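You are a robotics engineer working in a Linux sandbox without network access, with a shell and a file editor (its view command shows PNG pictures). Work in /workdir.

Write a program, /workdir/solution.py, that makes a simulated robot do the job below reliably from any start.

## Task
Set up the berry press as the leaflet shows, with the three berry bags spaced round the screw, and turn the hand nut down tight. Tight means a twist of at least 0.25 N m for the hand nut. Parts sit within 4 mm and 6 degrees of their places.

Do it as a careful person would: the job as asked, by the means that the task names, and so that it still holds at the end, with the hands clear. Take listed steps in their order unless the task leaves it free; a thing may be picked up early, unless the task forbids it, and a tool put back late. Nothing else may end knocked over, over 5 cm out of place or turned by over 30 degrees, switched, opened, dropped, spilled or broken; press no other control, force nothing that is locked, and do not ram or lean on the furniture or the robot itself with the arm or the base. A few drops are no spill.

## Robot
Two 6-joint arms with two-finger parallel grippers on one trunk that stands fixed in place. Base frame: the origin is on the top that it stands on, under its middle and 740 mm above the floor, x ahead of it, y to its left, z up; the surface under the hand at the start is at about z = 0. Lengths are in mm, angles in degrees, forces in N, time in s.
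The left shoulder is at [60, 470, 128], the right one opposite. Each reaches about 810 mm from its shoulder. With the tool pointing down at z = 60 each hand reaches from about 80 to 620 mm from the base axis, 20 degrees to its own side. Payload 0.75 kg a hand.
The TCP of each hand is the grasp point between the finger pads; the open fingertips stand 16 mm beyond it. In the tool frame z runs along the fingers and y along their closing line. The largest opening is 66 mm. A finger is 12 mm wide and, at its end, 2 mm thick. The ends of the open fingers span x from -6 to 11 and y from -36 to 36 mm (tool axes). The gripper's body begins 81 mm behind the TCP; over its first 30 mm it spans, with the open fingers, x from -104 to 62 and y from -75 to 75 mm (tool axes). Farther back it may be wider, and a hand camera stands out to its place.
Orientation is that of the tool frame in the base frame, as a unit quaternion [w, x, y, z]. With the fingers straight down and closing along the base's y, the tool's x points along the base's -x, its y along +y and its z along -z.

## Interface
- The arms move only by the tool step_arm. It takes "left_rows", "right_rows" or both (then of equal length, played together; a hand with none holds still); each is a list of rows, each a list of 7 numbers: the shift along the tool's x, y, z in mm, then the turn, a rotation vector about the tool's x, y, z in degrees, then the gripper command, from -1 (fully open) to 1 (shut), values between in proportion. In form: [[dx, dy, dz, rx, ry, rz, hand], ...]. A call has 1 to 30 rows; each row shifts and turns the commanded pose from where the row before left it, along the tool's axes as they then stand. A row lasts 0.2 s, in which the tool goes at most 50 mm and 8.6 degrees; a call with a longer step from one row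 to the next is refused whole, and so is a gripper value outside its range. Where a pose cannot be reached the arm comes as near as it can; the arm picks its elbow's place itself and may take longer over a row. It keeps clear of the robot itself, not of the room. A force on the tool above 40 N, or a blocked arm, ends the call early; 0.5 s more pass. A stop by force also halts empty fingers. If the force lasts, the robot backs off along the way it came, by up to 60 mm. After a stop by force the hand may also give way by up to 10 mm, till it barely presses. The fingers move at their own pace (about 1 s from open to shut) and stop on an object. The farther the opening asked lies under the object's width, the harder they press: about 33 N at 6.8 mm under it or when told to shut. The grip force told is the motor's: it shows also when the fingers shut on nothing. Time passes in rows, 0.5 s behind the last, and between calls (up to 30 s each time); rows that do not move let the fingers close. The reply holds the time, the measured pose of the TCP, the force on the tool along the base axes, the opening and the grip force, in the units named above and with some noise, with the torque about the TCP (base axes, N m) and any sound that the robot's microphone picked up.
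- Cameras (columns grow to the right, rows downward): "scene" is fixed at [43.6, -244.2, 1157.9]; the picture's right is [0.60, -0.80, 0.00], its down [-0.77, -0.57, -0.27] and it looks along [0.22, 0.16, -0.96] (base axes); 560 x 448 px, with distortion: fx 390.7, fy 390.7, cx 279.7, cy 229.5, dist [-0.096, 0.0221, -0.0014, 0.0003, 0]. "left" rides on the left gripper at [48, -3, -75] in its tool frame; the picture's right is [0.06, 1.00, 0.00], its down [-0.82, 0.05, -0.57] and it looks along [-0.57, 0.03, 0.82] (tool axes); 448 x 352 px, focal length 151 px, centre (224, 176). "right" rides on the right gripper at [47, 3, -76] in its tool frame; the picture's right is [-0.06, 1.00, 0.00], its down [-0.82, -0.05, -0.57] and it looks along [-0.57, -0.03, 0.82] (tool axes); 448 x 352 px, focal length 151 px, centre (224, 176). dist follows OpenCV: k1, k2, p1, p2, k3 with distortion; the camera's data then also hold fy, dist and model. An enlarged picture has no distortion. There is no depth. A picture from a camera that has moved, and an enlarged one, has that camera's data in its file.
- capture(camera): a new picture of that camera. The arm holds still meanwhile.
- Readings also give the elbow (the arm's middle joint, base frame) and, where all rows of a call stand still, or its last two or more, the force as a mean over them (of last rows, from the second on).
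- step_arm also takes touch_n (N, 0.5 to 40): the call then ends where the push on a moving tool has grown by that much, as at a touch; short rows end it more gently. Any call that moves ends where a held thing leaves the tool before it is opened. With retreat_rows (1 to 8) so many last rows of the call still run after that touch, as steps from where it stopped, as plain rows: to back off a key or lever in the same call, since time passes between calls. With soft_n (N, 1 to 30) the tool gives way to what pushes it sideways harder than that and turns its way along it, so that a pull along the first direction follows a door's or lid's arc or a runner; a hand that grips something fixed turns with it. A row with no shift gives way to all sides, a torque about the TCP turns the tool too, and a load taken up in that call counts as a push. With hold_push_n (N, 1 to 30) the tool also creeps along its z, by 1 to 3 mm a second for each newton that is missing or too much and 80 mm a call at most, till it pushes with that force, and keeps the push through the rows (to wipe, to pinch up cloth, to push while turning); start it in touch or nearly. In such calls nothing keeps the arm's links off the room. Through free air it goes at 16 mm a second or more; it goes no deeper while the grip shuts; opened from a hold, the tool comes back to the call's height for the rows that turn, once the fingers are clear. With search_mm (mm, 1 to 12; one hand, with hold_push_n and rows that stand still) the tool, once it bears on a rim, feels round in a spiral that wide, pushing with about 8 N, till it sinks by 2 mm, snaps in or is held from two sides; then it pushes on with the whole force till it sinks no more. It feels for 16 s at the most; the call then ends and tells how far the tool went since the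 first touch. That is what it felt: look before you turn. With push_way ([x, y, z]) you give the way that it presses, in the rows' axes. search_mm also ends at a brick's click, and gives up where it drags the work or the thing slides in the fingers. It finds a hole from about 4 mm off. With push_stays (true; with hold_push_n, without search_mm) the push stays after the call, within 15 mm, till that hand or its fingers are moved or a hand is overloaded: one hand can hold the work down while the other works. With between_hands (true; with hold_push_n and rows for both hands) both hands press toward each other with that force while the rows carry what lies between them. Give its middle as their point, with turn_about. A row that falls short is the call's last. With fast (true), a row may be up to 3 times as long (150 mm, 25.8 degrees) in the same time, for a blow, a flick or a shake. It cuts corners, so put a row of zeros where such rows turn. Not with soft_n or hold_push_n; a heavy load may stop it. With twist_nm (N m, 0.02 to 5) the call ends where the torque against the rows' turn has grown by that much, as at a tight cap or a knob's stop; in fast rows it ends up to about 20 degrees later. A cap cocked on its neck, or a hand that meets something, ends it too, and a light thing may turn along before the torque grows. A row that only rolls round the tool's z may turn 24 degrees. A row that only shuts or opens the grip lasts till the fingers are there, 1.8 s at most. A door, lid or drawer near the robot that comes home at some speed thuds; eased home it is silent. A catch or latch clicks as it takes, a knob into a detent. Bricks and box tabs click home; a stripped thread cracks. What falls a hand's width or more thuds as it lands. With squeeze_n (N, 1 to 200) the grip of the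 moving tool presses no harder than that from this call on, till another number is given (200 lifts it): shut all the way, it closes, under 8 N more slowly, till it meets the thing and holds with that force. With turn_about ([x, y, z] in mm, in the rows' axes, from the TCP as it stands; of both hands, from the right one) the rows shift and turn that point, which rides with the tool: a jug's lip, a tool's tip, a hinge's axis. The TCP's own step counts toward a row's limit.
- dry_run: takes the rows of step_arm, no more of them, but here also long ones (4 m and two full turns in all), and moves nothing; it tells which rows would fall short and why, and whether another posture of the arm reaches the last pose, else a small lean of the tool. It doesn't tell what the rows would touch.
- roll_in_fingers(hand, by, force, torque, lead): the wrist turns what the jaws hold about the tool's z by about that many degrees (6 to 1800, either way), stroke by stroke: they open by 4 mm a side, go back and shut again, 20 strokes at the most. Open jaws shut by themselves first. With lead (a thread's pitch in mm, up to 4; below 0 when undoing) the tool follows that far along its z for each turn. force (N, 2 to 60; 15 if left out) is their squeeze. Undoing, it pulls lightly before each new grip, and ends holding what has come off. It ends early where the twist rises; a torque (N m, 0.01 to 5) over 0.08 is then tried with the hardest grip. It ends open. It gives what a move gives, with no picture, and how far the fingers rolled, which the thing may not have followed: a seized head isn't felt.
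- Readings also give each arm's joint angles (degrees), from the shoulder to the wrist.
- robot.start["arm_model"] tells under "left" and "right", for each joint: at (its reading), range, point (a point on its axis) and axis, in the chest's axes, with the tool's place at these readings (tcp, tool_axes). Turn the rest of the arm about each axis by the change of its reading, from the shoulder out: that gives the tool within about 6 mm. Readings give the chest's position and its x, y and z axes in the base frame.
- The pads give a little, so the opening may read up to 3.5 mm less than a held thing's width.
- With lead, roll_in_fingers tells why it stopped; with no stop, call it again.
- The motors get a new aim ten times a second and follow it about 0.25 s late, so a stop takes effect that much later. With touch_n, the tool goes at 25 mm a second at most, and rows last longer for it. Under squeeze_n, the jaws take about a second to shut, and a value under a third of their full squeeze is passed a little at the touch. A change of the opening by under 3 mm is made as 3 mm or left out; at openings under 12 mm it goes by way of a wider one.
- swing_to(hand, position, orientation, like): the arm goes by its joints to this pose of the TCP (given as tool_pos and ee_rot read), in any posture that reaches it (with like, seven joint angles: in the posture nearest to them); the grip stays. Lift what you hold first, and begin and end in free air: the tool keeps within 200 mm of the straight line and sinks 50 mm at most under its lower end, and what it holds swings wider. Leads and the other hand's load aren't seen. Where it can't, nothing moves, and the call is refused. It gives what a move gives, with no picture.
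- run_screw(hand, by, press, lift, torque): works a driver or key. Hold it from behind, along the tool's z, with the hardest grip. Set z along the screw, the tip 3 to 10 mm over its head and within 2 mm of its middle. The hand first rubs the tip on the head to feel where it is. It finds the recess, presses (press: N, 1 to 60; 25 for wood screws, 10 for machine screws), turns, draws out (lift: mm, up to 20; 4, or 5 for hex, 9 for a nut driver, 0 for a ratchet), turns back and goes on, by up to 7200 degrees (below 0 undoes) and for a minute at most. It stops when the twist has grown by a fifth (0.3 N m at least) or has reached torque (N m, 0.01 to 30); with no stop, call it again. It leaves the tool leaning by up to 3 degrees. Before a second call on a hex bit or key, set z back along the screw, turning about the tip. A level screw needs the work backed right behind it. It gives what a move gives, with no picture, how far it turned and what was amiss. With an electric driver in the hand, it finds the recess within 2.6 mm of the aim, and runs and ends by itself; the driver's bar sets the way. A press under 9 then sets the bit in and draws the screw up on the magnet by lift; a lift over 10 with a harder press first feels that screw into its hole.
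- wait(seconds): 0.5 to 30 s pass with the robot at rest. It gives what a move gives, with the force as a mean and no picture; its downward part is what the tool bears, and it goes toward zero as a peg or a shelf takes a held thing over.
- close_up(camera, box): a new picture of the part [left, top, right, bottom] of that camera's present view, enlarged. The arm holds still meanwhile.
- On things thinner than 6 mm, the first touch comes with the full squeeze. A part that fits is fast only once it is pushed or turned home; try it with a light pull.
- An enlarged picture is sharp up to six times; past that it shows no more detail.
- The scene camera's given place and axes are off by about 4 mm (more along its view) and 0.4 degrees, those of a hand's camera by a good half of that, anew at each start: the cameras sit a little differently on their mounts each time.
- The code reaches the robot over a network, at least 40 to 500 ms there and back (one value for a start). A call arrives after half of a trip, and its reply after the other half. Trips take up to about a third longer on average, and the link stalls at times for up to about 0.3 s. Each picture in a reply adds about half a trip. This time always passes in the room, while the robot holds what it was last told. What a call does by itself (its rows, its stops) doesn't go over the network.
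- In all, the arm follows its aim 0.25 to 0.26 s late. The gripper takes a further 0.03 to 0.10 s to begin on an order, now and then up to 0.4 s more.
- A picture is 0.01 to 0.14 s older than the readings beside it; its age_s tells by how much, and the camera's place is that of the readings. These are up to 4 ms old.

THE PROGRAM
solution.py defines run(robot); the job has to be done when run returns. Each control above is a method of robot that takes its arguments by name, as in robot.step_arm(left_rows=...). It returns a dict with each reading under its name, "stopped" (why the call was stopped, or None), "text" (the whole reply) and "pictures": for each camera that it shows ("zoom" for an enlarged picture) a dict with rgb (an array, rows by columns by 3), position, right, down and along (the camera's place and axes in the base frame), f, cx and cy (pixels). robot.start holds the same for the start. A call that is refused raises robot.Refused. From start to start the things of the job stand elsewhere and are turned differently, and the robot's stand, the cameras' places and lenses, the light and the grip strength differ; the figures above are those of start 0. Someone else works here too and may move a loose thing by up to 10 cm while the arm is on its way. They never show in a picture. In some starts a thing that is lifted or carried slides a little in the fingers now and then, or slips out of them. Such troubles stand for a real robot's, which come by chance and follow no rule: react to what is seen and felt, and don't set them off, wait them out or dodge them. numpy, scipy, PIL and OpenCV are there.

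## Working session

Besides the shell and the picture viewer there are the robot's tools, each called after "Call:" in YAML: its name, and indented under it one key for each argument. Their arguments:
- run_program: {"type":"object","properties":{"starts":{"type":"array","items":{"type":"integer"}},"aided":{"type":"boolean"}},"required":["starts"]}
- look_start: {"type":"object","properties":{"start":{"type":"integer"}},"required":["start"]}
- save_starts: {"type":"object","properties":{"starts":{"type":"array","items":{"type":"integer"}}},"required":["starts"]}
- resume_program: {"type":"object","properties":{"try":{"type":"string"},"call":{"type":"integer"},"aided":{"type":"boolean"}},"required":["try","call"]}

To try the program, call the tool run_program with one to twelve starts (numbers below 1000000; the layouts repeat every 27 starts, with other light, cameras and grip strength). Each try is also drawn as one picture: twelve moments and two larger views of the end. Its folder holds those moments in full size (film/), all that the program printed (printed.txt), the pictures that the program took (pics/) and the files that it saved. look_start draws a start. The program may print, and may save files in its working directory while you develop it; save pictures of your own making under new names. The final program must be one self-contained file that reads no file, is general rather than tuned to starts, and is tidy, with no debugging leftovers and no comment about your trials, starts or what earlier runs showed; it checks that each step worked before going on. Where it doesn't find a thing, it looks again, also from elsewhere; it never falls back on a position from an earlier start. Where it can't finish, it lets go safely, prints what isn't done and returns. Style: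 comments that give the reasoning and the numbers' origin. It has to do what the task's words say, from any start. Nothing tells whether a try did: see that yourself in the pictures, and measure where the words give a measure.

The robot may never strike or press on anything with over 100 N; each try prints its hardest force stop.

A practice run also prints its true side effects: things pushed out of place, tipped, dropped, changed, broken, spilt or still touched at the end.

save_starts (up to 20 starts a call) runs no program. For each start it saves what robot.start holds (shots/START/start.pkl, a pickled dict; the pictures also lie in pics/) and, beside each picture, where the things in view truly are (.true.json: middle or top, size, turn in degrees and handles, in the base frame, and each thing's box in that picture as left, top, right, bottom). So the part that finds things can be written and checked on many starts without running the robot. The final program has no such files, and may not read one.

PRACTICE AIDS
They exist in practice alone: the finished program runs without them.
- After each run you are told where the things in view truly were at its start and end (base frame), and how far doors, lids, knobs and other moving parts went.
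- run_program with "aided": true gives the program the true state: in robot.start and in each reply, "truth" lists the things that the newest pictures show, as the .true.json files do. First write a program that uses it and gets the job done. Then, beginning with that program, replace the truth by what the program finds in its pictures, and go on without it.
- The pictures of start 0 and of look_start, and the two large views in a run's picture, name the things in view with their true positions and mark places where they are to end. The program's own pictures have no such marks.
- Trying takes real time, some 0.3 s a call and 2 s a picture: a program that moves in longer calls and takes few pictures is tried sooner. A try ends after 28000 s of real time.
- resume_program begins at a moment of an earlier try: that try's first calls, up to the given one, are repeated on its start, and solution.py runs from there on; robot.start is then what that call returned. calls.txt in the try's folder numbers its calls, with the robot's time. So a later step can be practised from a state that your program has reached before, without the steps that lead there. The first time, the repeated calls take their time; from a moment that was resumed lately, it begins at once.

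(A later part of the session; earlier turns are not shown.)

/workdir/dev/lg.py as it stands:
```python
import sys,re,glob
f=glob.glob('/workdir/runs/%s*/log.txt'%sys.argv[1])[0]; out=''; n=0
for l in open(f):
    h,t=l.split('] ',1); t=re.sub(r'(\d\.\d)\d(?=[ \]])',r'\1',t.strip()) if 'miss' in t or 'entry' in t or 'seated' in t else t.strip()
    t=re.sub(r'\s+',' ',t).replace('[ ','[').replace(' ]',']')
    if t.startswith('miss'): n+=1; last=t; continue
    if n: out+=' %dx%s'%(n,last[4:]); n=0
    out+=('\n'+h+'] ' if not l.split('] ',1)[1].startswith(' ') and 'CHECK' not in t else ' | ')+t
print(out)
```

Call:
run_program:
  starts: [46,27,33,42,44,35]
  aided: true

```text
start 46: the program ran to its end; ended at 1845 s after 1167 calls; force stops 0; side effects: none; picture: runs/051_start46/film.png
truly, at the start (base frame, mm): press pan middle [330.0, -50.0, 85.0], turned -90.0 degrees; drain plate middle [533.0, -429.0, 10.0], turned -16.0 degrees; berry bag middle [162.0, 48.0, 25.0], turned -100.0 degrees; berry bag middle [226.0, 276.0, 25.0], turned -167.0 degrees; berry bag middle [111.0, 289.0, 25.0], turned 31.0 degrees; stave middle [282.0, 142.0, 54.0], turned -93.0 degrees; stave middle [483.0, 345.0, 54.0], turned -145.0 degrees; stave middle [474.0, 188.0, 54.0], turned -6.0 degrees; stave middle [234.0, 108.0, 54.0], turned 161.0 degrees; stave middle [548.0, 329.0, 54.0], turned -22.0 degrees; stave middle [506.0, -7.0, 54.0], turned -118.0 degrees; stave middle [495.0, 273.0, 54.0], turned 78.0 degrees; stave middle [478.0, 126.0, 54.0], turned 100.0 degrees; stave middle [157.0, 165.0, 54.0], turned 118.0 degrees; stave middle [273.0, 185.0, 54.0], turned -152.0 degrees; hoop middle [279.0, -325.0, 8.0], turned -95.0 degrees
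truly, at the end (base frame, mm): press pan middle [330.0, -50.0, 85.0], turned -90.0 degrees; drain plate middle [339.0, -50.0, 56.0], turned -34.0 degrees; berry bag middle [356.0, -81.0, 74.0], turned 178.0 degrees; stave middle [360.0, 13.0, 84.0], turned -108.0 degrees; stave middle [394.0, -89.0, 84.0], turned 144.0 degrees; stave middle [274.0, -50.0, 84.0], turned 0.0 degrees; stave middle [360.0, -114.0, 84.0], turned 108.0 degrees; stave middle [285.0, -90.0, 84.0], turned -144.0 degrees; stave middle [285.0, -11.0, 84.0], turned 144.0 degrees; stave middle [406.0, -51.0, 84.0], turned -180.0 degrees; stave middle [319.0, -114.0, 84.0], turned 72.0 degrees; stave middle [394.0, -11.0, 84.0], turned -144.0 degrees; stave middle [319.0, 13.0, 84.0], turned 108.0 degrees; hoop middle [339.0, -49.0, 128.0], turned -92.0 degrees; ram middle [339.0, -50.0, 127.0], turned -166.0 degrees; hand nut middle [340.0, -50.0, 167.0], turned 179.0 degrees
Mishap: dropped on purpose.
Mishap: dropped on purpose.
Mishap: the ram stays 19 mm above its place.
Mishap: a stroke was stopped, but the nut is not tight yet.

start 27: the program ran to its end; ended at 1781 s after 1251 calls; force stops 1, the hardest at 40 N; side effects: none; picture: runs/051_start27/film.png
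truly, at the start (base frame, mm): press pan middle [287.0, -86.0, 85.0], turned -99.0 degrees; drain plate middle [570.0, -397.0, 10.0], turned -9.0 degrees; berry bag middle [474.0, 40.0, 25.0], turned -90.0 degrees; berry bag middle [470.0, 147.0, 25.0], turned -45.0 degrees; berry bag middle [478.0, 327.0, 25.0], turned 120.0 degrees; stave middle [147.0, 97.0, 54.0], turned -104.0 degrees; stave middle [227.0, 231.0, 54.0], turned -57.0 degrees; stave middle [282.0, 250.0, 54.0], turned 133.0 degrees; stave middle [485.0, 225.0, 54.0], turned 1.0 degrees; stave middle [107.0, 233.0, 54.0], turned -170.0 degrees; stave middle [231.0, 82.0, 54.0], turned -79.0 degrees; stave middle [297.0, 379.0, 54.0], turned -156.0 degrees; stave middle [252.0, 128.0, 54.0], turned 26.0 degrees; stave middle [68.0, 298.0, 54.0], turned 167.0 degrees; stave middle [204.0, 128.0, 54.0], turned 111.0 degrees; hoop middle [258.0, -500.0, 8.0], turned -147.0 degrees
truly, at the end (base frame, mm): press pan middle [288.0, -85.0, 85.0], turned -99.0 degrees; drain plate middle [297.0, -86.0, 56.0], turned 42.0 degrees; berry bag middle [320.0, -55.0, 74.0], turned 109.0 degrees; berry bag middle [264.0, -81.0, 74.0], turned -88.0 degrees; berry bag middle [313.0, -119.0, 74.0], turned -14.0 degrees; stave middle [346.0, -134.0, 84.0], turned 135.0 degrees; stave middle [328.0, -27.0, 84.0], turned -117.0 degrees; stave middle [358.0, -56.0, 84.0], turned 27.0 degrees; stave middle [364.0, -97.0, 84.0], turned -9.0 degrees; stave middle [288.0, -20.0, 84.0], turned 99.0 degrees; stave middle [309.0, -152.0, 84.0], turned -81.0 degrees; stave middle [232.0, -76.0, 84.0], turned 171.0 degrees; stave middle [239.0, -117.0, 84.0], turned 27.0 degrees; stave middle [251.0, -39.0, 84.0],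 turned -45.0 degrees; stave middle [268.0, -146.0, 84.0], turned 63.0 degrees; hoop middle [298.0, -85.0, 128.0], turned 83.0 degrees
Mishap: dropped on purpose.
Mishap: the bag is off its place and will be set anew.
Mishap: the fingers shut to 0 mm on the bag.
Mishap: the bag is off its place and will be set anew.
Mishap: dropped on purpose.
Mishap: the right arm was stopped: stopped in row 5 (right hand): the force on the tool passed its limit at 40 N (the readings are from after the stop); the commanded pose is now the measured one.

start 33: the program ran to its end; ended at 1872 s after 1040 calls; force stops 0; side effects: none; picture: runs/051_start33/film.png
truly, at the start (base frame, mm): press pan middle [330.0, 0.0, 85.0], turned -90.0 degrees; drain plate middle [505.0, -362.0, 10.0], turned 75.0 degrees; berry bag middle [216.0, 210.0, 25.0], turned 86.0 degrees; berry bag middle [274.0, 334.0, 25.0], turned 9.0 degrees; berry bag middle [72.0, 72.0, 25.0], turned 156.0 degrees; stave middle [221.0, 150.0, 54.0], turned -123.0 degrees; stave middle [483.0, 39.0, 54.0], turned 98.0 degrees; stave middle [440.0, 418.0, 54.0], turned -153.0 degrees; stave middle [269.0, 391.0, 54.0], turned 108.0 degrees; stave middle [167.0, 348.0, 54.0], turned -135.0 degrees; stave middle [336.0, 466.0, 54.0], turned -116.0 degrees; stave middle [490.0, 273.0, 54.0], turned -99.0 degrees; stave middle [482.0, 157.0, 54.0], turned -93.0 degrees; stave middle [489.0, 232.0, 54.0], turned -97.0 degrees; stave middle [265.0, 465.0, 54.0], turned 76.0 degrees; hoop middle [255.0, -385.0, 8.0], turned -113.0 degrees
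truly, at the end (base frame, mm): press pan middle [330.0, 0.0, 85.0], turned -90.0 degrees; drain plate middle [341.0, 1.0, 56.0], turned 45.0 degrees; berry bag middle [304.0, -1.0, 74.0], turned 89.0 degrees; berry bag middle [359.0, 31.0, 74.0], turned -141.0 degrees; berry bag middle [360.0, -31.0, 74.0], turned 4.0 degrees; stave middle [273.0, -1.0, 84.0], turned 180.0 degrees; stave middle [395.0, -40.0, 84.0], turned 144.0 degrees; stave middle [320.0, 63.0, 84.0], turned 108.0 degrees; stave middle [361.0, 63.0, 84.0], turned 72.0 degrees; stave middle [286.0, 39.0, 84.0], turned -36.0 degrees; stave middle [407.0, -1.0, 84.0], turned -180.0 degrees; stave middle [286.0, -40.0, 84.0], turned -144.0 degrees; stave middle [320.0, -64.0, 84.0], turned -108.0 degrees; stave middle [394.0, 39.0, 84.0], turned -144.0 degrees; stave middle [361.0, -64.0, 84.0], turned -72.0 degrees; hoop middle [341.0, -1.0, 128.0], turned 91.0 degrees
Mishap: dropped on purpose.
Mishap: dropped on purpose.
Mishap: the hoop is not seen where it should be.

start 42: the program ran to its end; ended at 1749 s after 1011 calls; force stops 0; side effects: none; picture: runs/051_start42/film.png
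truly, at the start (base frame, mm): press pan middle [263.0, 46.0, 85.0], turned -90.0 degrees; drain plate middle [500.0, -354.0, 10.0], turned 89.0 degrees; berry bag middle [212.0, 373.0, 25.0], turned -173.0 degrees; berry bag middle [16.0, 243.0, 25.0], turned -37.0 degrees; berry bag middle [89.0, 329.0, 25.0], turned -178.0 degrees; stave middle [412.0, 442.0, 54.0], turned 74.0 degrees; stave middle [319.0, 472.0, 54.0], turned -115.0 degrees; stave middle [443.0, -36.0, 54.0], turned -153.0 degrees; stave middle [416.0, 373.0, 54.0], turned -130.0 degrees; stave middle [227.0, 313.0, 54.0], turned 155.0 degrees; stave middle [406.0, 301.0, 54.0], turned 57.0 degrees; stave middle [199.0, 205.0, 54.0], turned -134.0 degrees; stave middle [112.0, 195.0, 54.0], turned 101.0 degrees; stave middle [113.0, 102.0, 54.0], turned -118.0 degrees; stave middle [52.0, 75.0, 54.0], turned -120.0 degrees; hoop middle [110.0, -284.0, 8.0], turned 6.0 degrees
truly, at the end (base frame, mm): press pan middle [263.0, 46.0, 85.0], turned -90.0 degrees; berry bag middle [289.0, 16.0, 74.0], turned -142.0 degrees; stave middle [327.0, 6.0, 84.0], turned -36.0 degrees; stave middle [219.0, 85.0, 84.0], turned 144.0 degrees; stave middle [218.0, 7.0, 84.0], turned -144.0 degrees; stave middle [251.0, -18.0, 84.0], turned 72.0 degrees; stave middle [327.0, 85.0, 84.0], turned -144.0 degrees; stave middle [206.0, 46.0, 84.0], turned 0.0 degrees; stave middle [294.0, 110.0, 84.0], turned -108.0 degrees; stave middle [339.0, 45.0, 84.0], turned 180.0 degrees; stave middle [293.0, -17.0, 84.0], turned 108.0 degrees; stave middle [253.0, 110.0, 84.0], turned 108.0 degrees; hoop middle [272.0, 46.0, 128.0], turned 89.0 degrees; ram middle [272.0, 47.0, 127.0], turned -159.0 degrees; hand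 nut middle [273.0, 46.0, 167.0], turned -168.0 degrees; stave rack middle [320.0, 320.0, 12.0], turned -90.0 degrees
Mishap: dropped on purpose.
Mishap: the bag is not seen where it should be.
Mishap: dropped on purpose.

start 44: the program ran to its end; ended at 5477 s after 3402 calls; force stops 0; side effects: none; picture: runs/051_start44/film.png
truly, at the start (base frame, mm): press pan middle [328.0, -106.0, 85.0], turned -89.0 degrees; drain plate middle [508.0, -535.0, 10.0], turned 174.0 degrees; berry bag middle [221.0, 75.0, 25.0], turned 16.0 degrees; berry bag middle [119.0, 78.0, 25.0], turned 137.0 degrees; berry bag middle [142.0, 317.0, 25.0], turned -9.0 degrees; stave middle [494.0, -66.0, 54.0], turned 81.0 degrees; stave middle [310.0, 328.0, 54.0], turned 79.0 degrees; stave middle [377.0, 337.0, 54.0], turned 179.0 degrees; stave middle [206.0, 192.0, 54.0], turned 142.0 degrees; stave middle [193.0, -270.0, 54.0], turned 43.0 degrees; stave middle [214.0, 141.0, 54.0], turned 73.0 degrees; stave middle [506.0, 210.0, 54.0], turned -90.0 degrees; stave middle [294.0, 253.0, 54.0], turned 143.0 degrees; stave middle [80.0, -34.0, 54.0], turned -89.0 degrees; stave middle [273.0, 153.0, 54.0], turned 14.0 degrees; hoop middle [272.0, -494.0, 8.0], turned -86.0 degrees
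truly, at the end (base frame, mm): press pan middle [328.0, -107.0, 85.0], turned -88.0 degrees; drain plate middle [338.0, -107.0, 56.0], turned -124.0 degrees; berry bag middle [353.0, -144.0, 74.0], turned -177.0 degrees; berry bag middle [370.0, -106.0, 74.0], turned 87.0 degrees; berry bag middle [302.0, -109.0, 74.0], turned 103.0 degrees; stave middle [271.0, -108.0, 84.0], turned -178.0 degrees; stave middle [285.0, -147.0, 84.0], turned -142.0 degrees; stave middle [283.0, -69.0, 84.0], turned -34.0 degrees; stave middle [316.0, -44.0, 84.0], turned 109.0 degrees; stave middle [360.0, -84.0, 100.0], turned -78.0 degrees; stave middle [405.0, -105.0, 84.0], turned 1.0 degrees; stave middle [319.0, -171.0, 84.0], turned 74.0 degrees; stave middle [391.0, -65.0, 84.0], turned -143.0 degrees; stave middle [394.0, -144.0, 84.0], turned -34.0 degrees; stave middle [357.0, -42.0, 84.0], turned -106.0 degrees; hoop middle [272.0, -494.0, 8.0], turned -86.0 degrees
Mishap: dropped on purpose.
Mishap: the bag is not seen where it should be.
Mishap: dropped on purpose.
Mishap: the stave is not seen where it should be.
Mishap: the stave has slid too far in the fingers.
Mishap: the left arm was stopped: stopped in row 7 (left hand): the held thing left the tool; the commanded pose is now the measured one.
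Mishap: the stave is not seen where it should be.
Mishap: no stave is found that an arm can bring to its place.
Mishap: no stave is found that an arm can bring to its place.
Mishap: no stave is found that an arm can bring to its place.
Mishap: no stave is found that an arm can bring to its place.
Not done too many tries have brought nothing

start 35: the program ran to its end; ended at 1671 s after 958 calls; force stops 0; side effects: none; picture: runs/051_start35/film.png
truly, at the start (base frame, mm): press pan middle [283.0, 46.0, 85.0], turned -91.0 degrees; drain plate middle [427.0, -336.0, 10.0], turned -165.0 degrees; berry bag middle [240.0, -98.0, 25.0], turned 1.0 degrees; berry bag middle [218.0, 267.0, 25.0], turned 7.0 degrees; berry bag middle [128.0, 222.0, 25.0], turned 76.0 degrees; stave middle [190.0, 347.0, 7.0], turned -42.0 degrees; stave middle [427.0, 274.0, 54.0], turned -71.0 degrees; stave middle [313.0, 492.0, 54.0], turned 178.0 degrees; stave middle [456.0, 139.0, 54.0], turned -78.0 degrees; stave middle [179.0, 458.0, 54.0], turned -176.0 degrees; stave middle [246.0, 397.0, 54.0], turned -127.0 degrees; stave middle [208.0, 194.0, 54.0], turned 113.0 degrees; stave middle [46.0, 301.0, 54.0], turned 15.0 degrees; stave middle [422.0, 331.0, 54.0], turned -103.0 degrees; stave middle [230.0, 532.0, 54.0], turned 106.0 degrees; hoop middle [133.0, -267.0, 8.0], turned 30.0 degrees
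truly, at the end (base frame, mm): press pan middle [283.0, 46.0, 85.0], turned -91.0 degrees; stave middle [314.0, 109.0, 84.0], turned 71.0 degrees; stave middle [238.0, 7.0, 84.0], turned -144.0 degrees; stave middle [239.0, 86.0, 84.0], turned 143.0 degrees; stave middle [346.0, 6.0, 84.0], turned 143.0 degrees; stave middle [273.0, 110.0, 84.0], turned -73.0 degrees; stave middle [348.0, 84.0, 84.0], turned -145.0 degrees; stave middle [312.0, -18.0, 84.0], turned -73.0 degrees; stave middle [359.0, 44.0, 84.0], turned -1.0 degrees; stave middle [270.0, -17.0, 84.0], turned -109.0 degrees; stave middle [225.0, 47.0, 84.0], turned -1.0 degrees; hoop middle [291.0, 47.0, 128.0], turned 90.0 degrees; ram middle [292.0, 46.0, 127.0], turned 30.0 degrees; hand nut middle [292.0, 46.0, 167.0], turned 53.0 degrees; stave rack middle [320.0, 320.0, 12.0], turned -90.0 degrees
Mishap: dropped on purpose.
Mishap: dropped on purpose.
```

```bash
cd /workdir && cat dev/mis.py; cd dev; python3 mis.py 051_start44 | cut -c1-220 | head -150
```

```text
import sys,subprocess,re
for r in sys.argv[1:]:
    L=subprocess.run(['python3','/workdir/dev/lg.py',r],capture_output=True,text=True).stdout.split('\n'); print('==',r); n=0; last=-1
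    for i,l in enumerate(L):
        if 'MISHAP' in l or 'GAVE' in l:
            n+=1
            if n>int(5): break
            if 'no ' in l and 'is found' in l and n>2: continue
            for j in (i-1,i):
                if j>last: print(re.sub(r'things leaflet.*','things',L[j])[:1300]); last=j
== 051_start44
[203 284 289] SOUND heard thud
[203 284 289] MISHAP dropped on purpose | pan again 0.85 [0.3 0.01 -0.16 0.08 -0.08 -0.03] | still 0.86 [-0.07 -0.87 0.73 -0.03 0.06 -0.04] | found bag 1.76 0.70 [244.63 37.53 20.08] lean 94
[337 490 536] MOVE bag [138. 316. 26.] left ([0, 0, 31], 0, 30, 17) 0 4.1 False | found 0.08 [-0.54 0.4 -0.67 0.05 0.04 -0.01] T[58 -4 0]
[340 502 544] MISHAP the bag is not seen where it should be | pan again 0.85 [0.06 0.14 -0.33 0.06 0.05 -0.01] | still 0.88 [-0.02 -0.66 0.62 -0.01 0.08 2.] | still 0.88 [-0.68 2.11 1.08 0.06 0.03 0.03]
[533 754 807] DROP stave [141.91 -37.44 36.54]
[534 755 808] MISHAP dropped on purpose | pan again 0.78 [0.08 0.15 -0.42 0.04 0.06 0.01] | still 0.00 [-0. 0. 0. -0. -0. -0.] | still 0.85 [-0.09 0.55 -0.23 0.01 0.08 -0.33] | still 0.88 [0.04 0.31 -0.56 -0.07 0.14 0.11
[822 1247 1476] MOVE stave [143. -115. 17.] right ([0, 0, 79], 90, 75, 17) 7 14.3 False | found 0.49 [-11.8 0.08 -12.04 -0.02 -1.61 1.22] T[114 -4 67] tilt 0/90
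[824 1251 1479] MISHAP the stave is not seen where it should be | pan again 0.77 [0.18 0.34 -0.01 0.09 0.03 -0.01] | still 0.89 [-0.21 0.43 0.22 0.04 0.11 0.16] | still 0.93 [-0.05 0.22 0.06 0. 0.08 0.1] | still 0.91 [0.
[1203 1861 2256] MOVE stave [373. 337. 55.] left ([0, 0, 79], 90, 20, 17) 7 4.6 False | found 0.91 [0.01 -0.5 0.06 0.12 0.08 -0.02] T[4 0 -1] 1x [0.1 0.2 1.4] | gap 13.0 28.3 [-0.3 0.06 -0.13] | in hand 0.94 [0.58 0.07 0
[1281 2000 2522] MISHAP the stave has slid too far in the fingers | pan again 0.66 [0.42 0.21 -0.17 -0.06 0.04 0.03] | still 0.89 [-0.58 0.46 0.31 0.07 0.1 0.23] | still 0.80 [-0.13 0.27 -0.32 0.04 0.13 0.37] | still 0.9
```

View /workdir/runs/051_start44/film.png

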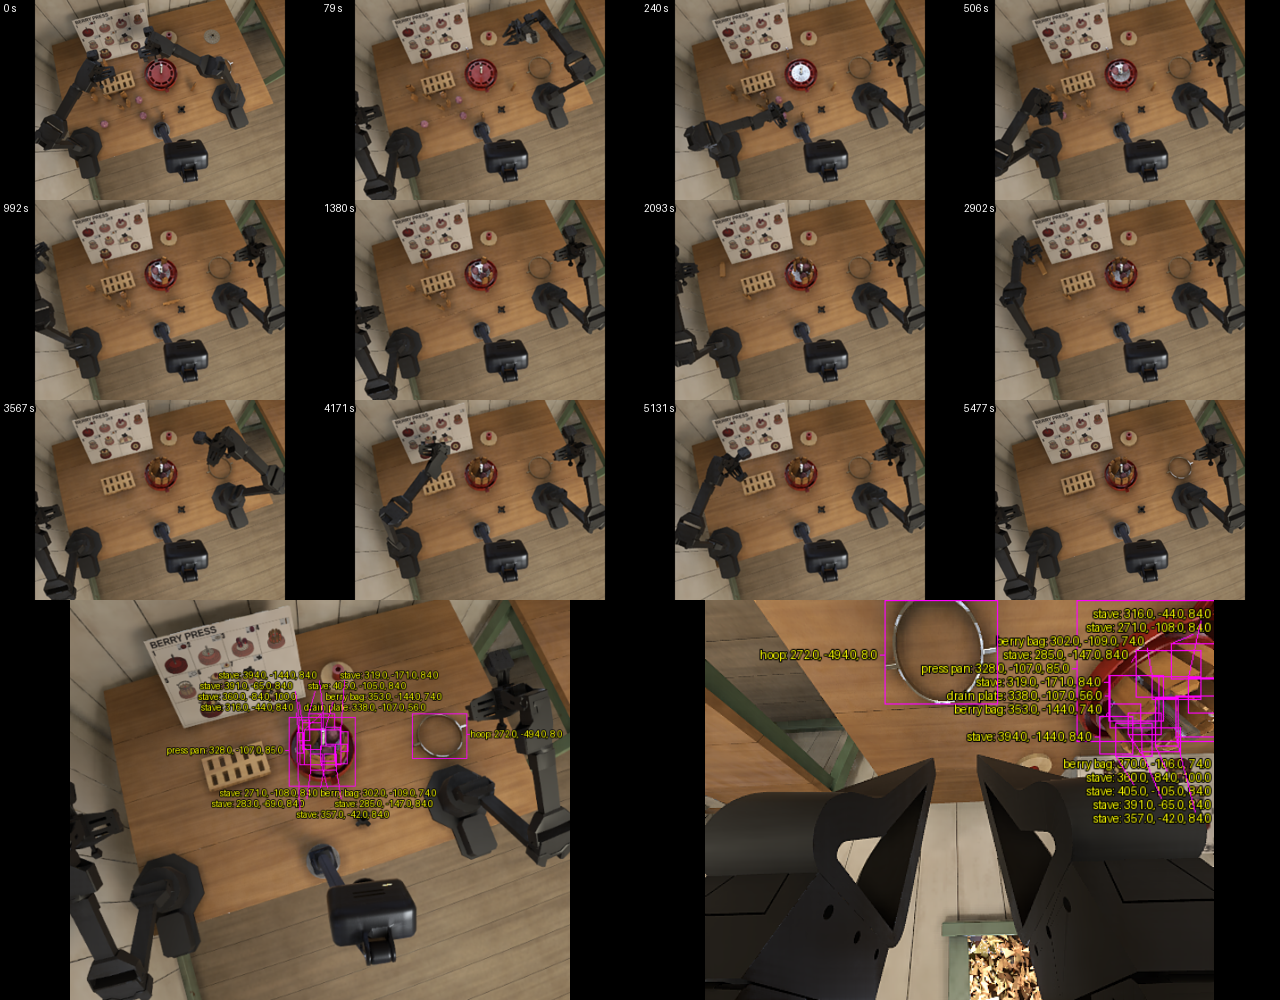

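```bash
cd /workdir && grep -v "still\|found bag\|found stave\|  found [a-z]" runs/051_start44/log.txt | awk -F'[][ ]' '$2>=1200' | cut -c1-200 | head -130
```

```text
[1200 1859 2252]   seated [ 0.77  0.05 -0.24]
[1203 1861 2256]   found 0.88 [ 0.3  -1.3   0.8   0.04  0.04 -0.13] T[ 4  0 -2]
[1203 1861 2256] CHECKPOINT 11 1203
[1203 1861 2256] MOVE stave [373. 337.  55.] left ([0, 0, 79], 90, 20, 17) 7 4.6 False
[1205 1865 2259]   found 0.91 [ 0.01 -0.5   0.06  0.12  0.08 -0.02] T[ 4  0 -1]
[1207 1868 2261]     miss [0.12 0.22 1.45]
[1208 1869 2262]   gap 13.0 28.3 [-0.3   0.06 -0.13]
[1211 1876 2269]   in hand 0.94 [ 0.58  0.07  0.43 -0.89  0.29 -0.06] T[ 5  1 -1]
[1213 1878 2272]   in hand 0.89 [-0.    0.02  0.08 -1.13  0.5   0.54] T[ 4  1 -1] tilt 2/2
[1214 1878 2273]   pan 0.62 47 [ 0.07  0.33 -1.08]
[1216 1882 2280]     miss [ 7.    8.52 12.98]
[1217 1884 2284]     miss [ 7.76  7.38 22.18]
[1218 1887 2288]     miss [ 6.98  5.93 25.51]
[1219 1889 2292]     miss [ 5.67  4.37 27.42]
[1220 1891 2296]     miss [ 4.96  3.43 27.03]
[1221 1893 2301]     miss [ 4.2   1.15 31.12]
[1222 1896 2305]     miss [ 2.91  1.49 28.34]
[1223 1898 2309]     miss [ 3.22  1.5  28.04]
[1224 1899 2312]   entry [3.86 1.48 7.16]
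[1226 1900 2315]   in hand 0.90 [ 0.44 -0.05  0.79 -2.04 -1.67  0.86] T[ 4  1 -2] tilt 4/4
[1228 1904 2321]     miss [ 8.14  9.96 12.7 ]
[1229 1906 2326]     miss [ 8.35  7.2  22.44]
[1230 1909 2330]     miss [ 6.75  4.9  27.37]
[1231 1911 2335]     miss [ 5.21  2.92 26.17]
[1232 1913 2339]     miss [ 4.4   2.52 28.69]
[1233 1915 2344]     miss [ 3.85  1.67 29.8 ]
[1234 1917 2348]     miss [ 2.18  1.6  27.39]
[1235 1920 2353]     miss [ 2.17  1.61 26.52]
[1236 1921 2356]   entry [2.88 2.22 3.67]
[1238 1922 2360]   in hand 0.92 [ 0.56 -0.02  0.13 -2.33 -2.27  0.41] T[ 5  1 -1] tilt 4/4
[1240 1926 2368]     miss [ 9.29 10.16 14.58]
[1241 1928 2373]     miss [ 8.95  7.36 20.69]
[1242 1931 2378]     miss [ 7.59  6.32 24.02]
[1243 1933 2383]     miss [ 5.9   3.11 28.52]
[1244 1935 2388]     miss [ 3.88  2.34 27.41]
[1245 1937 2393]     miss [ 2.83  2.3  27.71]
[1246 1939 2397]     miss [ 2.38  2.01 25.01]
[1247 1942 2403]     miss [ 1.55  1.55 26.24]
[1248 1943 2406]   entry [3.76 0.71 2.48]
[1250 1944 2410]   in hand 0.90 [ 0.68  0.14  0.77 -2.14 -2.06  0.18] T[ 5  0 -3] tilt 4/4
[1252 1948 2418]     miss [ 9.9   9.47 11.93]
[1253 1950 2423]     miss [ 8.84  7.52 15.85]
[1254 1953 2428]     miss [ 6.5   5.71 19.07]
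[1255 1955 2432]     miss [ 6.04  3.69 20.57]
[1256 1957 2437]     miss [ 4.32  2.82 22.15]
[1257 1959 2441]     miss [ 3.69  1.76 21.86]
[1258 1962 2446]     miss [ 2.11  1.32 21.95]
[1259 1964 2450]     miss [ 0.54  0.98 23.94]
[1260 1965 2453]   entry [4.13 1.58 3.17]
[1262 1966 2457]   in hand 0.89 [ 0.35  0.27  1.66 -3.23 -1.77  0.01] T[ 5  0 -2] tilt 4/5
[1264 1971 2465]     miss [ 9.82 10.34  9.17]
[1265 1973 2469]     miss [ 8.71  5.5  14.34]
[1266 1975 2473]     miss [ 6.75  4.1  17.27]
[1267 1977 2477]     miss [ 5.62  3.37 17.69]
[1268 1980 2481]     miss [ 4.5  3.2 17.7]
[1269 1982 2486]     miss [ 3.04  2.67 14.01]
[1270 1984 2490]     miss [ 2.24  2.9  16.21]
[1271 1986 2493]     miss [ 3.33  1.3  16.39]
[1272 1988 2497]   entry [-0.75 -0.5  -0.33]
[1274 1989 2502]   in hand 0.63 [ 3.18  0.71 -5.66  1.83  1.25  0.04] T[10 -7 -5] tilt 10/2
[1276 1993 2509]     miss [0.06 1.05 8.52]
[1277 1995 2513]     miss [-0.11  1.2   9.82]
[1278 1997 2517]     miss [ 0.4  -0.37 12.07]
[1279 1999 2520]   entry [ 5.42 -2.58  7.41]
[1281 2000 2522]   in hand 0.64 [  6.33   0.26  -7.27  -0.62 -30.17  -0.17] T[  4  -7 -10] tilt 10/29
[1281 2000 2522] MISHAP the stave has slid too far in the fingers
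[1294 2026 2544]   pan again 0.66 [ 0.42  0.21 -0.17 -0.06  0.04  0.03]
[1294 2026 2548]   in press 0.86 [0.55 0.16 2.17 0.1  2.21 0.28] T[ 3  2 -3] tilt 2/2
[1294 2026 2550]   in press 0.54 [27.04 11.25  8.57  0.31 -8.2  10.16] T[-25 -30  10] tilt 1/8
[1294 2026 2550]   in press 0.40 [-1.57  1.2   8.61  1.81 -6.15  0.52] T[ 20 -26  10] tilt 1/6
[1294 2026 2552]   in press 0.35 [-10.23  16.11   8.05  -4.03   1.97  -1.28] T[ -4 -18  -9] tilt 0/4
[1393 2110 2667] survey 7 of 8 [[537.0, 371.0, 7.0], [517.0, 375.0, 7.0], [535.0, 370.0, 15.0], [563.0, 79.0, 54.0], [371.0, 118.0, 74.0], [285.0, 682.0, 16.0], [517.0, 375.0, 7.0], [349.0, -565.0, 17
[1426 2206 2778] survey 7 of 8 [[537.0, 370.0, 7.0], [536.0, 370.0, 13.0], [517.0, 374.0, 7.0], [568.0, 79.0, 65.0], [534.0, 370.0, 20.0], [144.0, 50.0, 17.0], [536.0, 370.0, 14.0], [518.0, 374.0, 5.0
[1550 2364 2989] survey 7 of 8 [[537.0, 370.0, 7.0], [536.0, 370.0, 10.0], [356.0, 83.0, 37.0], [517.0, 374.0, 7.0], [321.0, 531.0, 14.0], [318.0, 528.0, 25.0], [520.0, 374.0, 8.0], [534.0, 370.0, 20.
[1569 2430 3115] survey 7 of 8 [[537.0, 370.0, 7.0], [536.0, 370.0, 10.0], [517.0, 374.0, 7.0], [356.0, 82.0, 36.0], [520.0, 374.0, 8.0], [534.0, 370.0, 20.0], [535.0, 370.0, 13.0], [517.0, 374.0, 12.
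[1569 2430 3182] survey 7 of 8 [[537.0, 370.0, 7.0], [536.0, 370.0, 10.0], [517.0, 374.0, 7.0], [356.0, 82.0, 36.0], [520.0, 374.0, 8.0], [534.0, 370.0, 20.0], [535.0, 370.0, 13.0], [517.0, 374.0, 12.
[1569 2430 3183] things stave [ 358. -173.   87.] leaflet [642.  91. 129.] rack [367. 169.  11.] ram [ 574. -241.   29.] hoop [ 267. -495.    8.] nut [  82. -158.   12.] stave [290. 253.  55.] stave [
[1569 2430 3185] MOVE stave [ 358. -173.   87.] right ([0, 0, 79], 90, 10, 17) 7 4.0 False
[1572 2466 3211]   found 0.94 [-0.35 -1.18 -0.16 -0.08 -0.09 -0.35] T[ 4  2 -3] tilt 2/2
[1574 2469 3213]     miss [0.01 0.77 0.04]
[1575 2470 3215]   gap 13.0 27.7 [-0.55  0.61 -1.49]
[1578 2478 3224]   in hand 0.95 [-0.81 -1.44  1.36 -0.02 -0.39 -0.07] T[ 4  1 -1]
[1580 2480 3228]   in hand 0.93 [-0.12 -0.02  0.17  0.03 -0.01  0.14] T[ 3  1 -2]
[1581 2480 3228]   pan 0.69 37 [ 0.03 -0.52 -0.68]
[1583 2484 3232]     miss [ 0.01 -0.23 10.27]
[1584 2486 3234]   entry [-0.8  -0.82 -7.79]
[1585 2487 3237]   seated [-0.38 -0.41  1.32]
[1588 2490 3242]   found 0.93 [-0.26 -0.43  2.3   0.05  0.24  0.47] T[ 4  1 -3]
[1588 2490 3242] CHECKPOINT 11 1588
[1588 2490 3243] MOVE stave [537. 370.   7.] left ([-4.0, 0.0, 72.0], 0, 90, 17) 9 20.4 False
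[1591 2497 3250]   found 0.75 [-0.34  0.01 -2.03  0.02 -0.84 -0.63] T[ 4  0 -1] tilt 90/89
[1593 2500 3253]     miss [-1.24  0.71 -1.22]
[1594 2501 3253]   gap 31.9 28.1 [-0.96  0.81 -2.41]
[1595 2504 3256] MISHAP the left arm was stopped: stopped in row 7 (left hand): the held thing left the tool; the commanded pose is now the measured one
[1605 2520 3270]   pan again 0.67 [0.38 0.63 0.1  0.03 0.04 0.08]
[1605 2520 3274]   in press 0.49 [ 0.78  0.01 14.86  0.39 -1.35  0.15] T[-37  -1 -16]
[1605 2520 3275]   in press 0.59 [11.77  9.7   5.66 -0.01 -7.85 10.66] T[-14 -17  13] tilt 0/8
[1605 2520 3276]   in press 0.30 [-0.3   1.97  9.42  0.27 -6.57  0.08] T[  7   6 -10] tilt 0/7
[1605 2520 3278]   in press 0.34 [-14.12   8.98   8.68  -2.4    7.74  -0.85] T[ -8 -26  -9] tilt 0/8
[1704 2604 3398] survey 8 of 9 [[550.0, 372.0, 7.0], [548.0, 372.0, 16.0], [349.0, -480.0, 18.0], [348.0, -398.0, 18.0], [274.0, 555.0, 15.0], [530.0, 368.0, 7.0], [348.0, -460.0, 17.0], [531.0, 369.0
[1732 2684 3495] survey 7 of 9 [[550.0, 372.0, 7.0], [548.0, 371.0, 16.0], [550.0, 372.0, 11.0], [547.0, 371.0, 19.0], [532.0, 368.0, 7.0], [95.0, 678.0, 15.0], [531.0, 368.0, 6.0], [531.0, 368.0, 7.0
[1853 2823 3674] survey 7 of 9 [[550.0, 372.0, 7.0], [548.0, 371.0, 17.0], [350.0, -481.0, 14.0], [531.0, 367.0, 6.0], [531.0, 368.0, 6.0], [553.0, 372.0, 12.0], [318.0, 531.0, 22.0], [531.0, 368.0, 6
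[1860 2868 3766] survey 7 of 9 [[550.0, 372.0, 7.0], [548.0, 371.0, 17.0], [350.0, -481.0, 14.0], [531.0, 367.0, 6.0], [531.0, 368.0, 6.0], [553.0, 372.0, 12.0], [531.0, 368.0, 6.0], [551.0, 372.0, 19
[1860 2868 3827] survey 7 of 9 [[550.0, 372.0, 7.0], [548.0, 371.0, 17.0], [350.0, -481.0, 14.0], [531.0, 367.0, 6.0], [531.0, 368.0, 6.0], [553.0, 372.0, 12.0], [531.0, 368.0, 6.0], [551.0, 372.0, 19
[1860 2868 3827] things leaflet [636.  89. 128.] rack [366. 169.  12.] ram [ 573. -241.   29.] hoop [ 268. -496.    7.] nut [  82. -158.   12.] stave [290. 252.  54.] stave [550. 372.   7.] stave [548
[1860 2868 3828] MOVE stave [548. 372.  16.] left ([-4.0, 0.0, 72.0], 0, 90, 17) 9 17.6 False
[1862 2902 3849]   found 0.73 [ 5.89 -1.17  0.68 -0.55  0.13  1.06] T[ 4  1 -3] tilt 90/92
[1864 2905 3851]     miss [-0.07  0.19 -0.92]
[1865 2906 3852]   gap 31.9 27.9 [-0.78  0.11 -2.2 ]
[1869 2920 3867]   in hand 0.84 [-0.93  0.07  3.52 -0.11 -1.32 -0.28] T[ 4  1 -1]
[1871 2922 3869]   in hand 0.84 [ 0.16 -0.02 -0.25 -0.03  0.03 -0.03] T[4 0 0]
[1872 2922 3870]   pan 0.22 4 [-0.21 -0.23 -0.81]
[1874 2926 3873]     miss [0.12 0.36 8.15]
[1875 2928 3875]   entry [-1.15  1.23 -9.83]
[1876 2929 3878]   seated [-0.27 -0.48 -1.25]
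[1879 2931 3883]   found 0.84 [-0.39 -1.05 -0.54  0.04  0.12 -0.24] T[4 1 0]
[1879 2931 3883] CHECKPOINT 11 1879
[1879 2931 3884] MOVE stave [290. 252.  54.] left ([0, 0, 79], 90, 0, 17) [130. -60.   0.] 2.6 True
[1881 2939 3889]   found 0.86 [ 0.49 -0.64  1.26  0.1  -0.07 -0.33] T[ 4  0 -1]
[1883 2941 3891]     miss [ 0.52 -0.09  0.24]
[1884 2943 3892]   gap 13.0 28.2 [ 0.13 -0.28 -0.75]
[1887 2948 3898]   in hand 0.85 [ 0.77  0.07  0.81 -0.37  0.14  0.01] T[ 4  1 -1]
[1889 2950 3900]   in hand 0.85 [-0.    0.01  0.02 -0.03 -0.01 -0.02] T[ 3  0 -1]
[1891 2954 3903]     miss [0.53 1.12 8.33]
[1892 2956 3906]     miss [ 1.26 -0.5  11.09]
[1893 2958 3908]     miss [ 0.21 -0.98 10.29]
[1894 2960 3909]     miss [-0.85  0.23  9.5 ]
[1895 2962 3912]     miss [0.25 0.35 9.03]
[1896 2964 3913]   seated [-0.17 -0.59 -0.09]
[1899 2966 3916]   found 0.92 [ 1.45  1.37  0.24  0.12 -0.02 -0.01] T[ 3  0 -1]
```

```bash
cd /workdir && cat src/h_plan.py
```

```text
# ---------------------------------------------------------------- grips and places

PAD = np.array([3, 0, 9.0])     # the middle of the fingertips' faces, in the tool frame
HOVER = 55                      # so far above a grip the fingertips clear the part, and the camera sees it


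class Grip:
    """A way to hold a part: the tool's pose in the part's frame. With no tilt the fingers point down
    the part's z; with a tilt they lean toward `azimuth`, and above 0 the camera is then underneath."""

    def __init__(self, point, azimuth, tilt, width, cost=0.0, room=2.0, play=17):
        self.pose = at(*point) @ rz(azimuth) @ ry(180 - tilt) @ at(*-PAD)
        self.width, self.cost, self.room = width, cost + abs(tilt) / 10 + (tilt < 0), room
        self.opening, self.release = min(width + play, OPEN), np.clip(width + 10, 13, OPEN)
        self.name = (np.round(point).tolist(), azimuth, tilt, play)  #DBG


STEEP, FLAT = (0, 10, 20, 30, -10, -20, -30), (45, 60, 75, 90, -45, -60, -75, -90)
LAST_RESORT = 36        # the cost of a grip that serves only to get a fallen part out of a tight place
GRIPS = {
    # Tilted, so that the screw comes up through the hub beside the gripper's body.
    'plate': [Grip((0, 0, 13.5), 0, tilt, 25, abs(tilt - 42) / 8) for tilt in (35, 42, 50, 57)],
    'bag': [Grip((0, 0, 31), 0, tilt, 43) for tilt in STEEP + (45, -45)] + [Grip((0, 0, 26), 0, tilt, 43) for tilt in (60, 90)],
    # By the wide faces, high enough to keep the inner finger above the bags. One that lies flat shows
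    # only its narrow faces, and the fingertips must stay off the table. Lower down where the top is hemmed in.
    'stave': [Grip((0, 0, 79), 90, tilt, 14) for tilt in STEEP] + [Grip((0, 0, 79), 0, tilt, 33, 6) for tilt in (0, 25, -25)]
             + [Grip((0, 0, z), 90, tilt, 14, cost) for tilt in FLAT for z, cost in ((79, 0), (52, 4))]
             + [Grip((-4.5 * np.sign(tilt), 0, z), 0, tilt, 33, cost) for tilt in FLAT for z, cost in ((72, 1), (50, 5))],
    # By the wall, where the inner finger comes between two tenons; best with a lug on the camera's side.
    'hoop': [Grip(carry(rz(angle), [74.1, 0, 11.5]), angle + side, tilt, 4.2, 2 * (angle * side < 0), -0.5)
             for angle in (-72, -36, 36, 72) for side in (-90, 90) for tilt in (0, 10, 20, -10, -20)],
    'ram': [Grip((0, 0, 46), 0, tilt, 38) for tilt in STEEP + (40, 50)],
    'nut': [Grip((0, 0, 17), 0, tilt, 58) for tilt in (0, 7, 14, 21, 28, 40)]}
for tilt, side in itertools.product((45, 67, 90, 113, 135), (-1, 1)):
    GRIPS['bag'].append(Grip((-4 * side, 0, 25), 0, side * tilt, 43, LAST_RESORT, 0, 9))
    for z in (12, 30, 50, 80):
        GRIPS['stave'] += [Grip((0, -14 * side, z), 90, side * tilt, 14, LAST_RESORT + abs(z - 46) / 10, 0, 9),
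                           Grip((-5 * side, 0, z), 0, side * tilt, 33, LAST_RESORT + abs(z - 46) / 10, 0, 9)]
# The turns about its z that leave a part the same.
TWINS = {'plate': turns(360, 15), 'bag': turns(360, 15), 'stave': turns(360, 180), 'hoop': turns(360, 180),
         'ram': turns(360, 15), 'nut': turns(360, 90)}


class Seat:
    """Where a part is to go: its pose, how far it slides in after the first touch, and the points
    (in its own axes) that it passes on the way there. From the last of them the camera looks."""

    def __init__(self, kind, pose, depth=0.0, ways=((0, 0, 30),), in_press=True):
        self.kind, self.pose, self.depth, self.in_press = kind, pose, depth, in_press
        self.ways = [at(*pose[:3, :3] @ way if in_press else way) for way in ways]
        self.twins = turns(360, 15) if kind == 'nut' or not in_press and lean(pose) < 5 else TWINS[kind]
        # All the shifts from the seat that the hand has to reach; the nut's include its strokes.
        self.shifts = self.ways + [at(z=z) for z in np.linspace(max(ways[-1][2], HOVER), 0, 4)]
        if kind == 'nut' and in_press:
            self.shifts += [pose @ at(z=-14) @ rz(angle) @ inv(pose) for angle in (0, -35, -70, -105)]
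            self.shifts.append(at(z=HOVER + 14) @ self.shifts[-1])


def seats(kind, pan):
    """The places that the leaflet shows. Bags and staves come in from outside, so the arm need not reach
    over their neighbours. A bag's middle is 35.5 mm out: 1 mm off the plate's hub, 3 mm off the staves."""
    if kind == 'bag':
        return [Seat(kind, pan @ rz(120 * k) @ at(35.5, 0, PAN_TOP + PLATE_TOP), 0, [(25, 0, 60), (4, 0, 22)]) for k in range(3)]
    if kind == 'stave':
        return [Seat(kind, pan @ rz(36 * k) @ at(SOCKET_RADIUS, 0, SOCKET_FLOOR), PAN_TOP - SOCKET_FLOOR, [(28, 0, 55), (0, 0, 32)])
                for k in range(10)]
    if kind == 'hoop':
        return [Seat(kind, pan @ at(z=SOCKET_FLOOR + STAVE_SHOULDER) @ rz(90), STAVE_TOP - STAVE_SHOULDER, [(0, 0, 70), (0, 0, 34)])]
    z = {'plate': PAN_TOP, 'ram': PAN_TOP + PLATE_TOP + BAG_TOP, 'nut': SCREW_TOP - 2.6}[kind]     # the nut: on the screw's tip
    return [Seat(kind, pan @ at(z=z), SCREW_TOP - z, [(0, 0, SCREW_TOP - z + 22)])]


def over(pan, thing):
    return norm((thing.middle - pan.pose[:3, 3])[:2]) < 110


def space_among(arm, things, but=None, gap=OPEN, load=()):
    return Space(arm, solids_of(thing for thing in things if thing is not but) + walls(things), gap, load)


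def strain(space, tools, least):
    """What it costs to pass these tool poses: infinite if one is out of reach or nearly touches
    something, and more the tighter it gets or the nearer the arm comes to being stretched."""
    postures = []
    for tool in tools:
        postures.append(inverse(space.shoulder, tool))
        if not allowed(postures[-1]) or abs(postures[-1] - postures[-2:][0]).max() > 55:
            return np.inf
    room = 12.0
    for q in postures:
        room = space.clearance(q, room)
        if room < least:
            return np.inf
    postures = np.array(postures)
    margin = np.minimum(postures - LOWEST, HIGHEST - postures).min(0)
    crowding = max(0, 25 - min(space.elbow_room(tool) for tool in tools))
    return ((12 - room) / 4) ** 2 + (crowding / 8) ** 2 + (((20 - margin).clip(min=0) / 12) ** 2).sum() + abs(postures[:, 5]).max() / 300


class Move:
    """One arm takes a thing, with one grip, to a seat. `start` and `end` are the thing's poses."""

    def __init__(self, cost, arm, thing, grip, start, seat, end):
        self.cost, self.arm, self.thing, self.grip = cost, arm, thing, grip
        self.start, self.seat, self.end = start, seat, end
        self.passing = False        # whether the thing is to go on from that seat


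class Planner:
    """Finds the easiest moves while nothing on the table changes. It shuns the tool poses that have failed."""

    def __init__(self, arms, things, failures=()):
        self.arms, self.things, self.failures, self.memory = arms, things, failures, {}
        self.limit = np.inf     # the most that one move may cost

    def _easiest(self, arm, grip, where, but, gap, poses, shifts):
        if (arm, grip, where) not in self.memory:
            if (arm, but, gap) not in self.memory:
                self.memory[arm, but, gap] = space_among(arm, self.things, but, gap)
            costs = [strain(self.memory[arm, but, gap], [shift @ pose @ grip.pose for shift in shifts], grip.room)
                     + 8 * sum(who is arm and norm(to_step(inv(tool) @ pose @ grip.pose)) < 22 for who, tool in self.failures)
                     for pose in poses]
            self.memory[arm, grip, where] = min(costs), poses[np.argmin(costs)]
        return self.memory[arm, grip, where]

    def taking(self, arm, grip, thing, but=None):
        return self._easiest(arm, grip, thing, but or thing, grip.opening, [thing.pose @ twin for twin in TWINS[thing.kind]],
                             [at(z=z) for z in (HOVER, 0, 18, 36)])

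    def putting(self, arm, grip, seat, but):
        return self._easiest(arm, grip, seat, None if seat.in_press else but, grip.release,
                             [seat.pose @ twin for twin in seat.twins], seat.shifts)

    def direct(self, things, seats, but=None):
        """The easiest move of one of the things to one of the seats, or None."""
        best = None
        for grip in sorted(GRIPS[things[0].kind], key=lambda grip: grip.cost) if things and seats else ():
            for arm, thing in itertools.product(self.arms, things):
                if grip.cost > (best.cost if best else self.limit) or grip.cost > LAST_RESORT and seats[0].in_press:
                    return best
                first, start = self.taking(arm, grip, thing, but)
                for seat in seats if first < np.inf else ():
                    second, end = self.putting(arm, grip, seat, but or thing)
                    if grip.cost + first + second < (best.cost if best else self.limit):
                        best = Move(grip.cost + first + second, arm, thing, grip, start, seat, end)
        return best

    def spots(self, thing, count, lying=False, shun=()):
        """Free places on the table where a thing can stand or lie, the roomiest in the arms' common reach first."""
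        attitudes = turns(360, 45, RESTS[thing.kind][0]) + turns(360, 45, RESTS[thing.kind][-1]) if lying else [np.eye(4)]
        grid = np.mgrid[130:500:30, -420:421:30, 20:21].reshape(3, -1).T
        solids = solids_of(other for other in self.things if other is not thing) + POST + BASES
        size = max(norm(carry(attitudes[0], solid.corners)[:, :2], axis=1).max() for solid in thing.shape.solids)
        room = np.min([solid.distance(grid) for solid in solids], 0) - size
        reach = np.max([norm(grid[:, :2] - arm.shoulder[:2, 3], axis=1) for arm in self.arms], 0)
        places = []
        for k in np.argsort(reach.clip(min=480) - 2 * room.clip(max=60)):
            if room[k] > 18 and all(norm(grid[k] - place) > 50 for place in places) and all(norm(grid[k] - other.middle) > 170 for other in shun):
                places.append(grid[k])
        return [Seat(thing.kind, at(*place[:2]) @ attitude, in_press=False) for place in places[:count] for attitude in attitudes]

    def relay(self, things, seats, stops):
        """The first of two moves, by way of one of the stops, for the other arm or another grip to go on from."""
        best = None
        for stop in stops:
            first = self.direct(things, [stop])
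            second = first and self.direct([Thing(stop.kind, first.end)], seats, first.thing)
            if second and (not best or first.cost + second.cost < best.cost):
                best, first.cost, first.passing = first, first.cost + second.cost, True
        return best

    def toward(self, things, seats):
        """Fallen parts go first, as they need much room beside their seat. Then the hardest seat is
        served, while its neighbours are still empty; if need be, by way of the table."""
        moves = [self.direct([thing for thing in things if not thing.passing], [seat]) for seat in seats]
        hard, passing = [seat for seat, move in zip(seats, moves) if not move], [thing for thing in things if thing.passing]
        return (self.direct(passing, hard) or self.direct(passing, seats)
                or self.direct([thing for thing in things if lean(thing.pose) > 5], seats)
                or hard and things and self.relay(things, hard, self.spots(things[0], 12))
                or max(filter(None, moves), key=lambda move: move.cost, default=None))

    def shift(self, things, seats):
        """Lays a fallen part in the open, turned so that it can be set upright from there."""
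        for thing in things:
            stops = self.spots(thing, 3, lying=True) if thing.kind in RESTS and lean(thing.pose) > 5 else []
            move = self.relay([thing], seats, stops) or self.relay([thing], self.spots(thing, 3), stops)
            if move:
                return move
        return None

    def remove(self, things, shun):
        """Takes the first of these things that can be had out of the way."""
        for thing in things:
            move = self.direct([thing], self.spots(thing, 12, shun=shun))
            if move or thing.kind in RESTS and (move := self.direct([thing], self.spots(thing, 3, True, shun))):
                return move
        return None

    def choose(self, loose, seats):
        """The next move toward filling these seats, or None. What is astray in the press goes first. Two easy
        moves are better than an awkward one. Where a part cannot be had at all, its neighbours make room."""
        kind, pan = seats[0].kind, self.things[0]
        free = [thing for thing in loose if thing.kind in GRIPS and possible(Thing(thing.kind, at(z=8) @ thing.pose), set(loose) - {thing})]
        astray = [thing for thing in loose if over(pan, thing)]
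        wanted = [thing for thing in astray if thing.kind == kind] or [thing for thing in loose if thing.kind == kind]
        things = [thing for thing in wanted if thing in free]
        strays = [thing for thing in astray if thing in free and thing.kind != kind]

        def distance(thing):
            return min((norm(thing.middle - other.middle) for other in wanted if other is not thing), default=np.inf)

        neighbours = sorted((thing for thing in free if distance(thing) < 150), key=distance)
        for self.limit in (22, 35, 65, np.inf):
            move = self.remove(strays, [pan]) or self.toward(things, seats)
            if not move and self.limit > 22:
                move = self.shift(things, seats) or self.remove(neighbours, wanted)
            if move:
                return move
        return None
```

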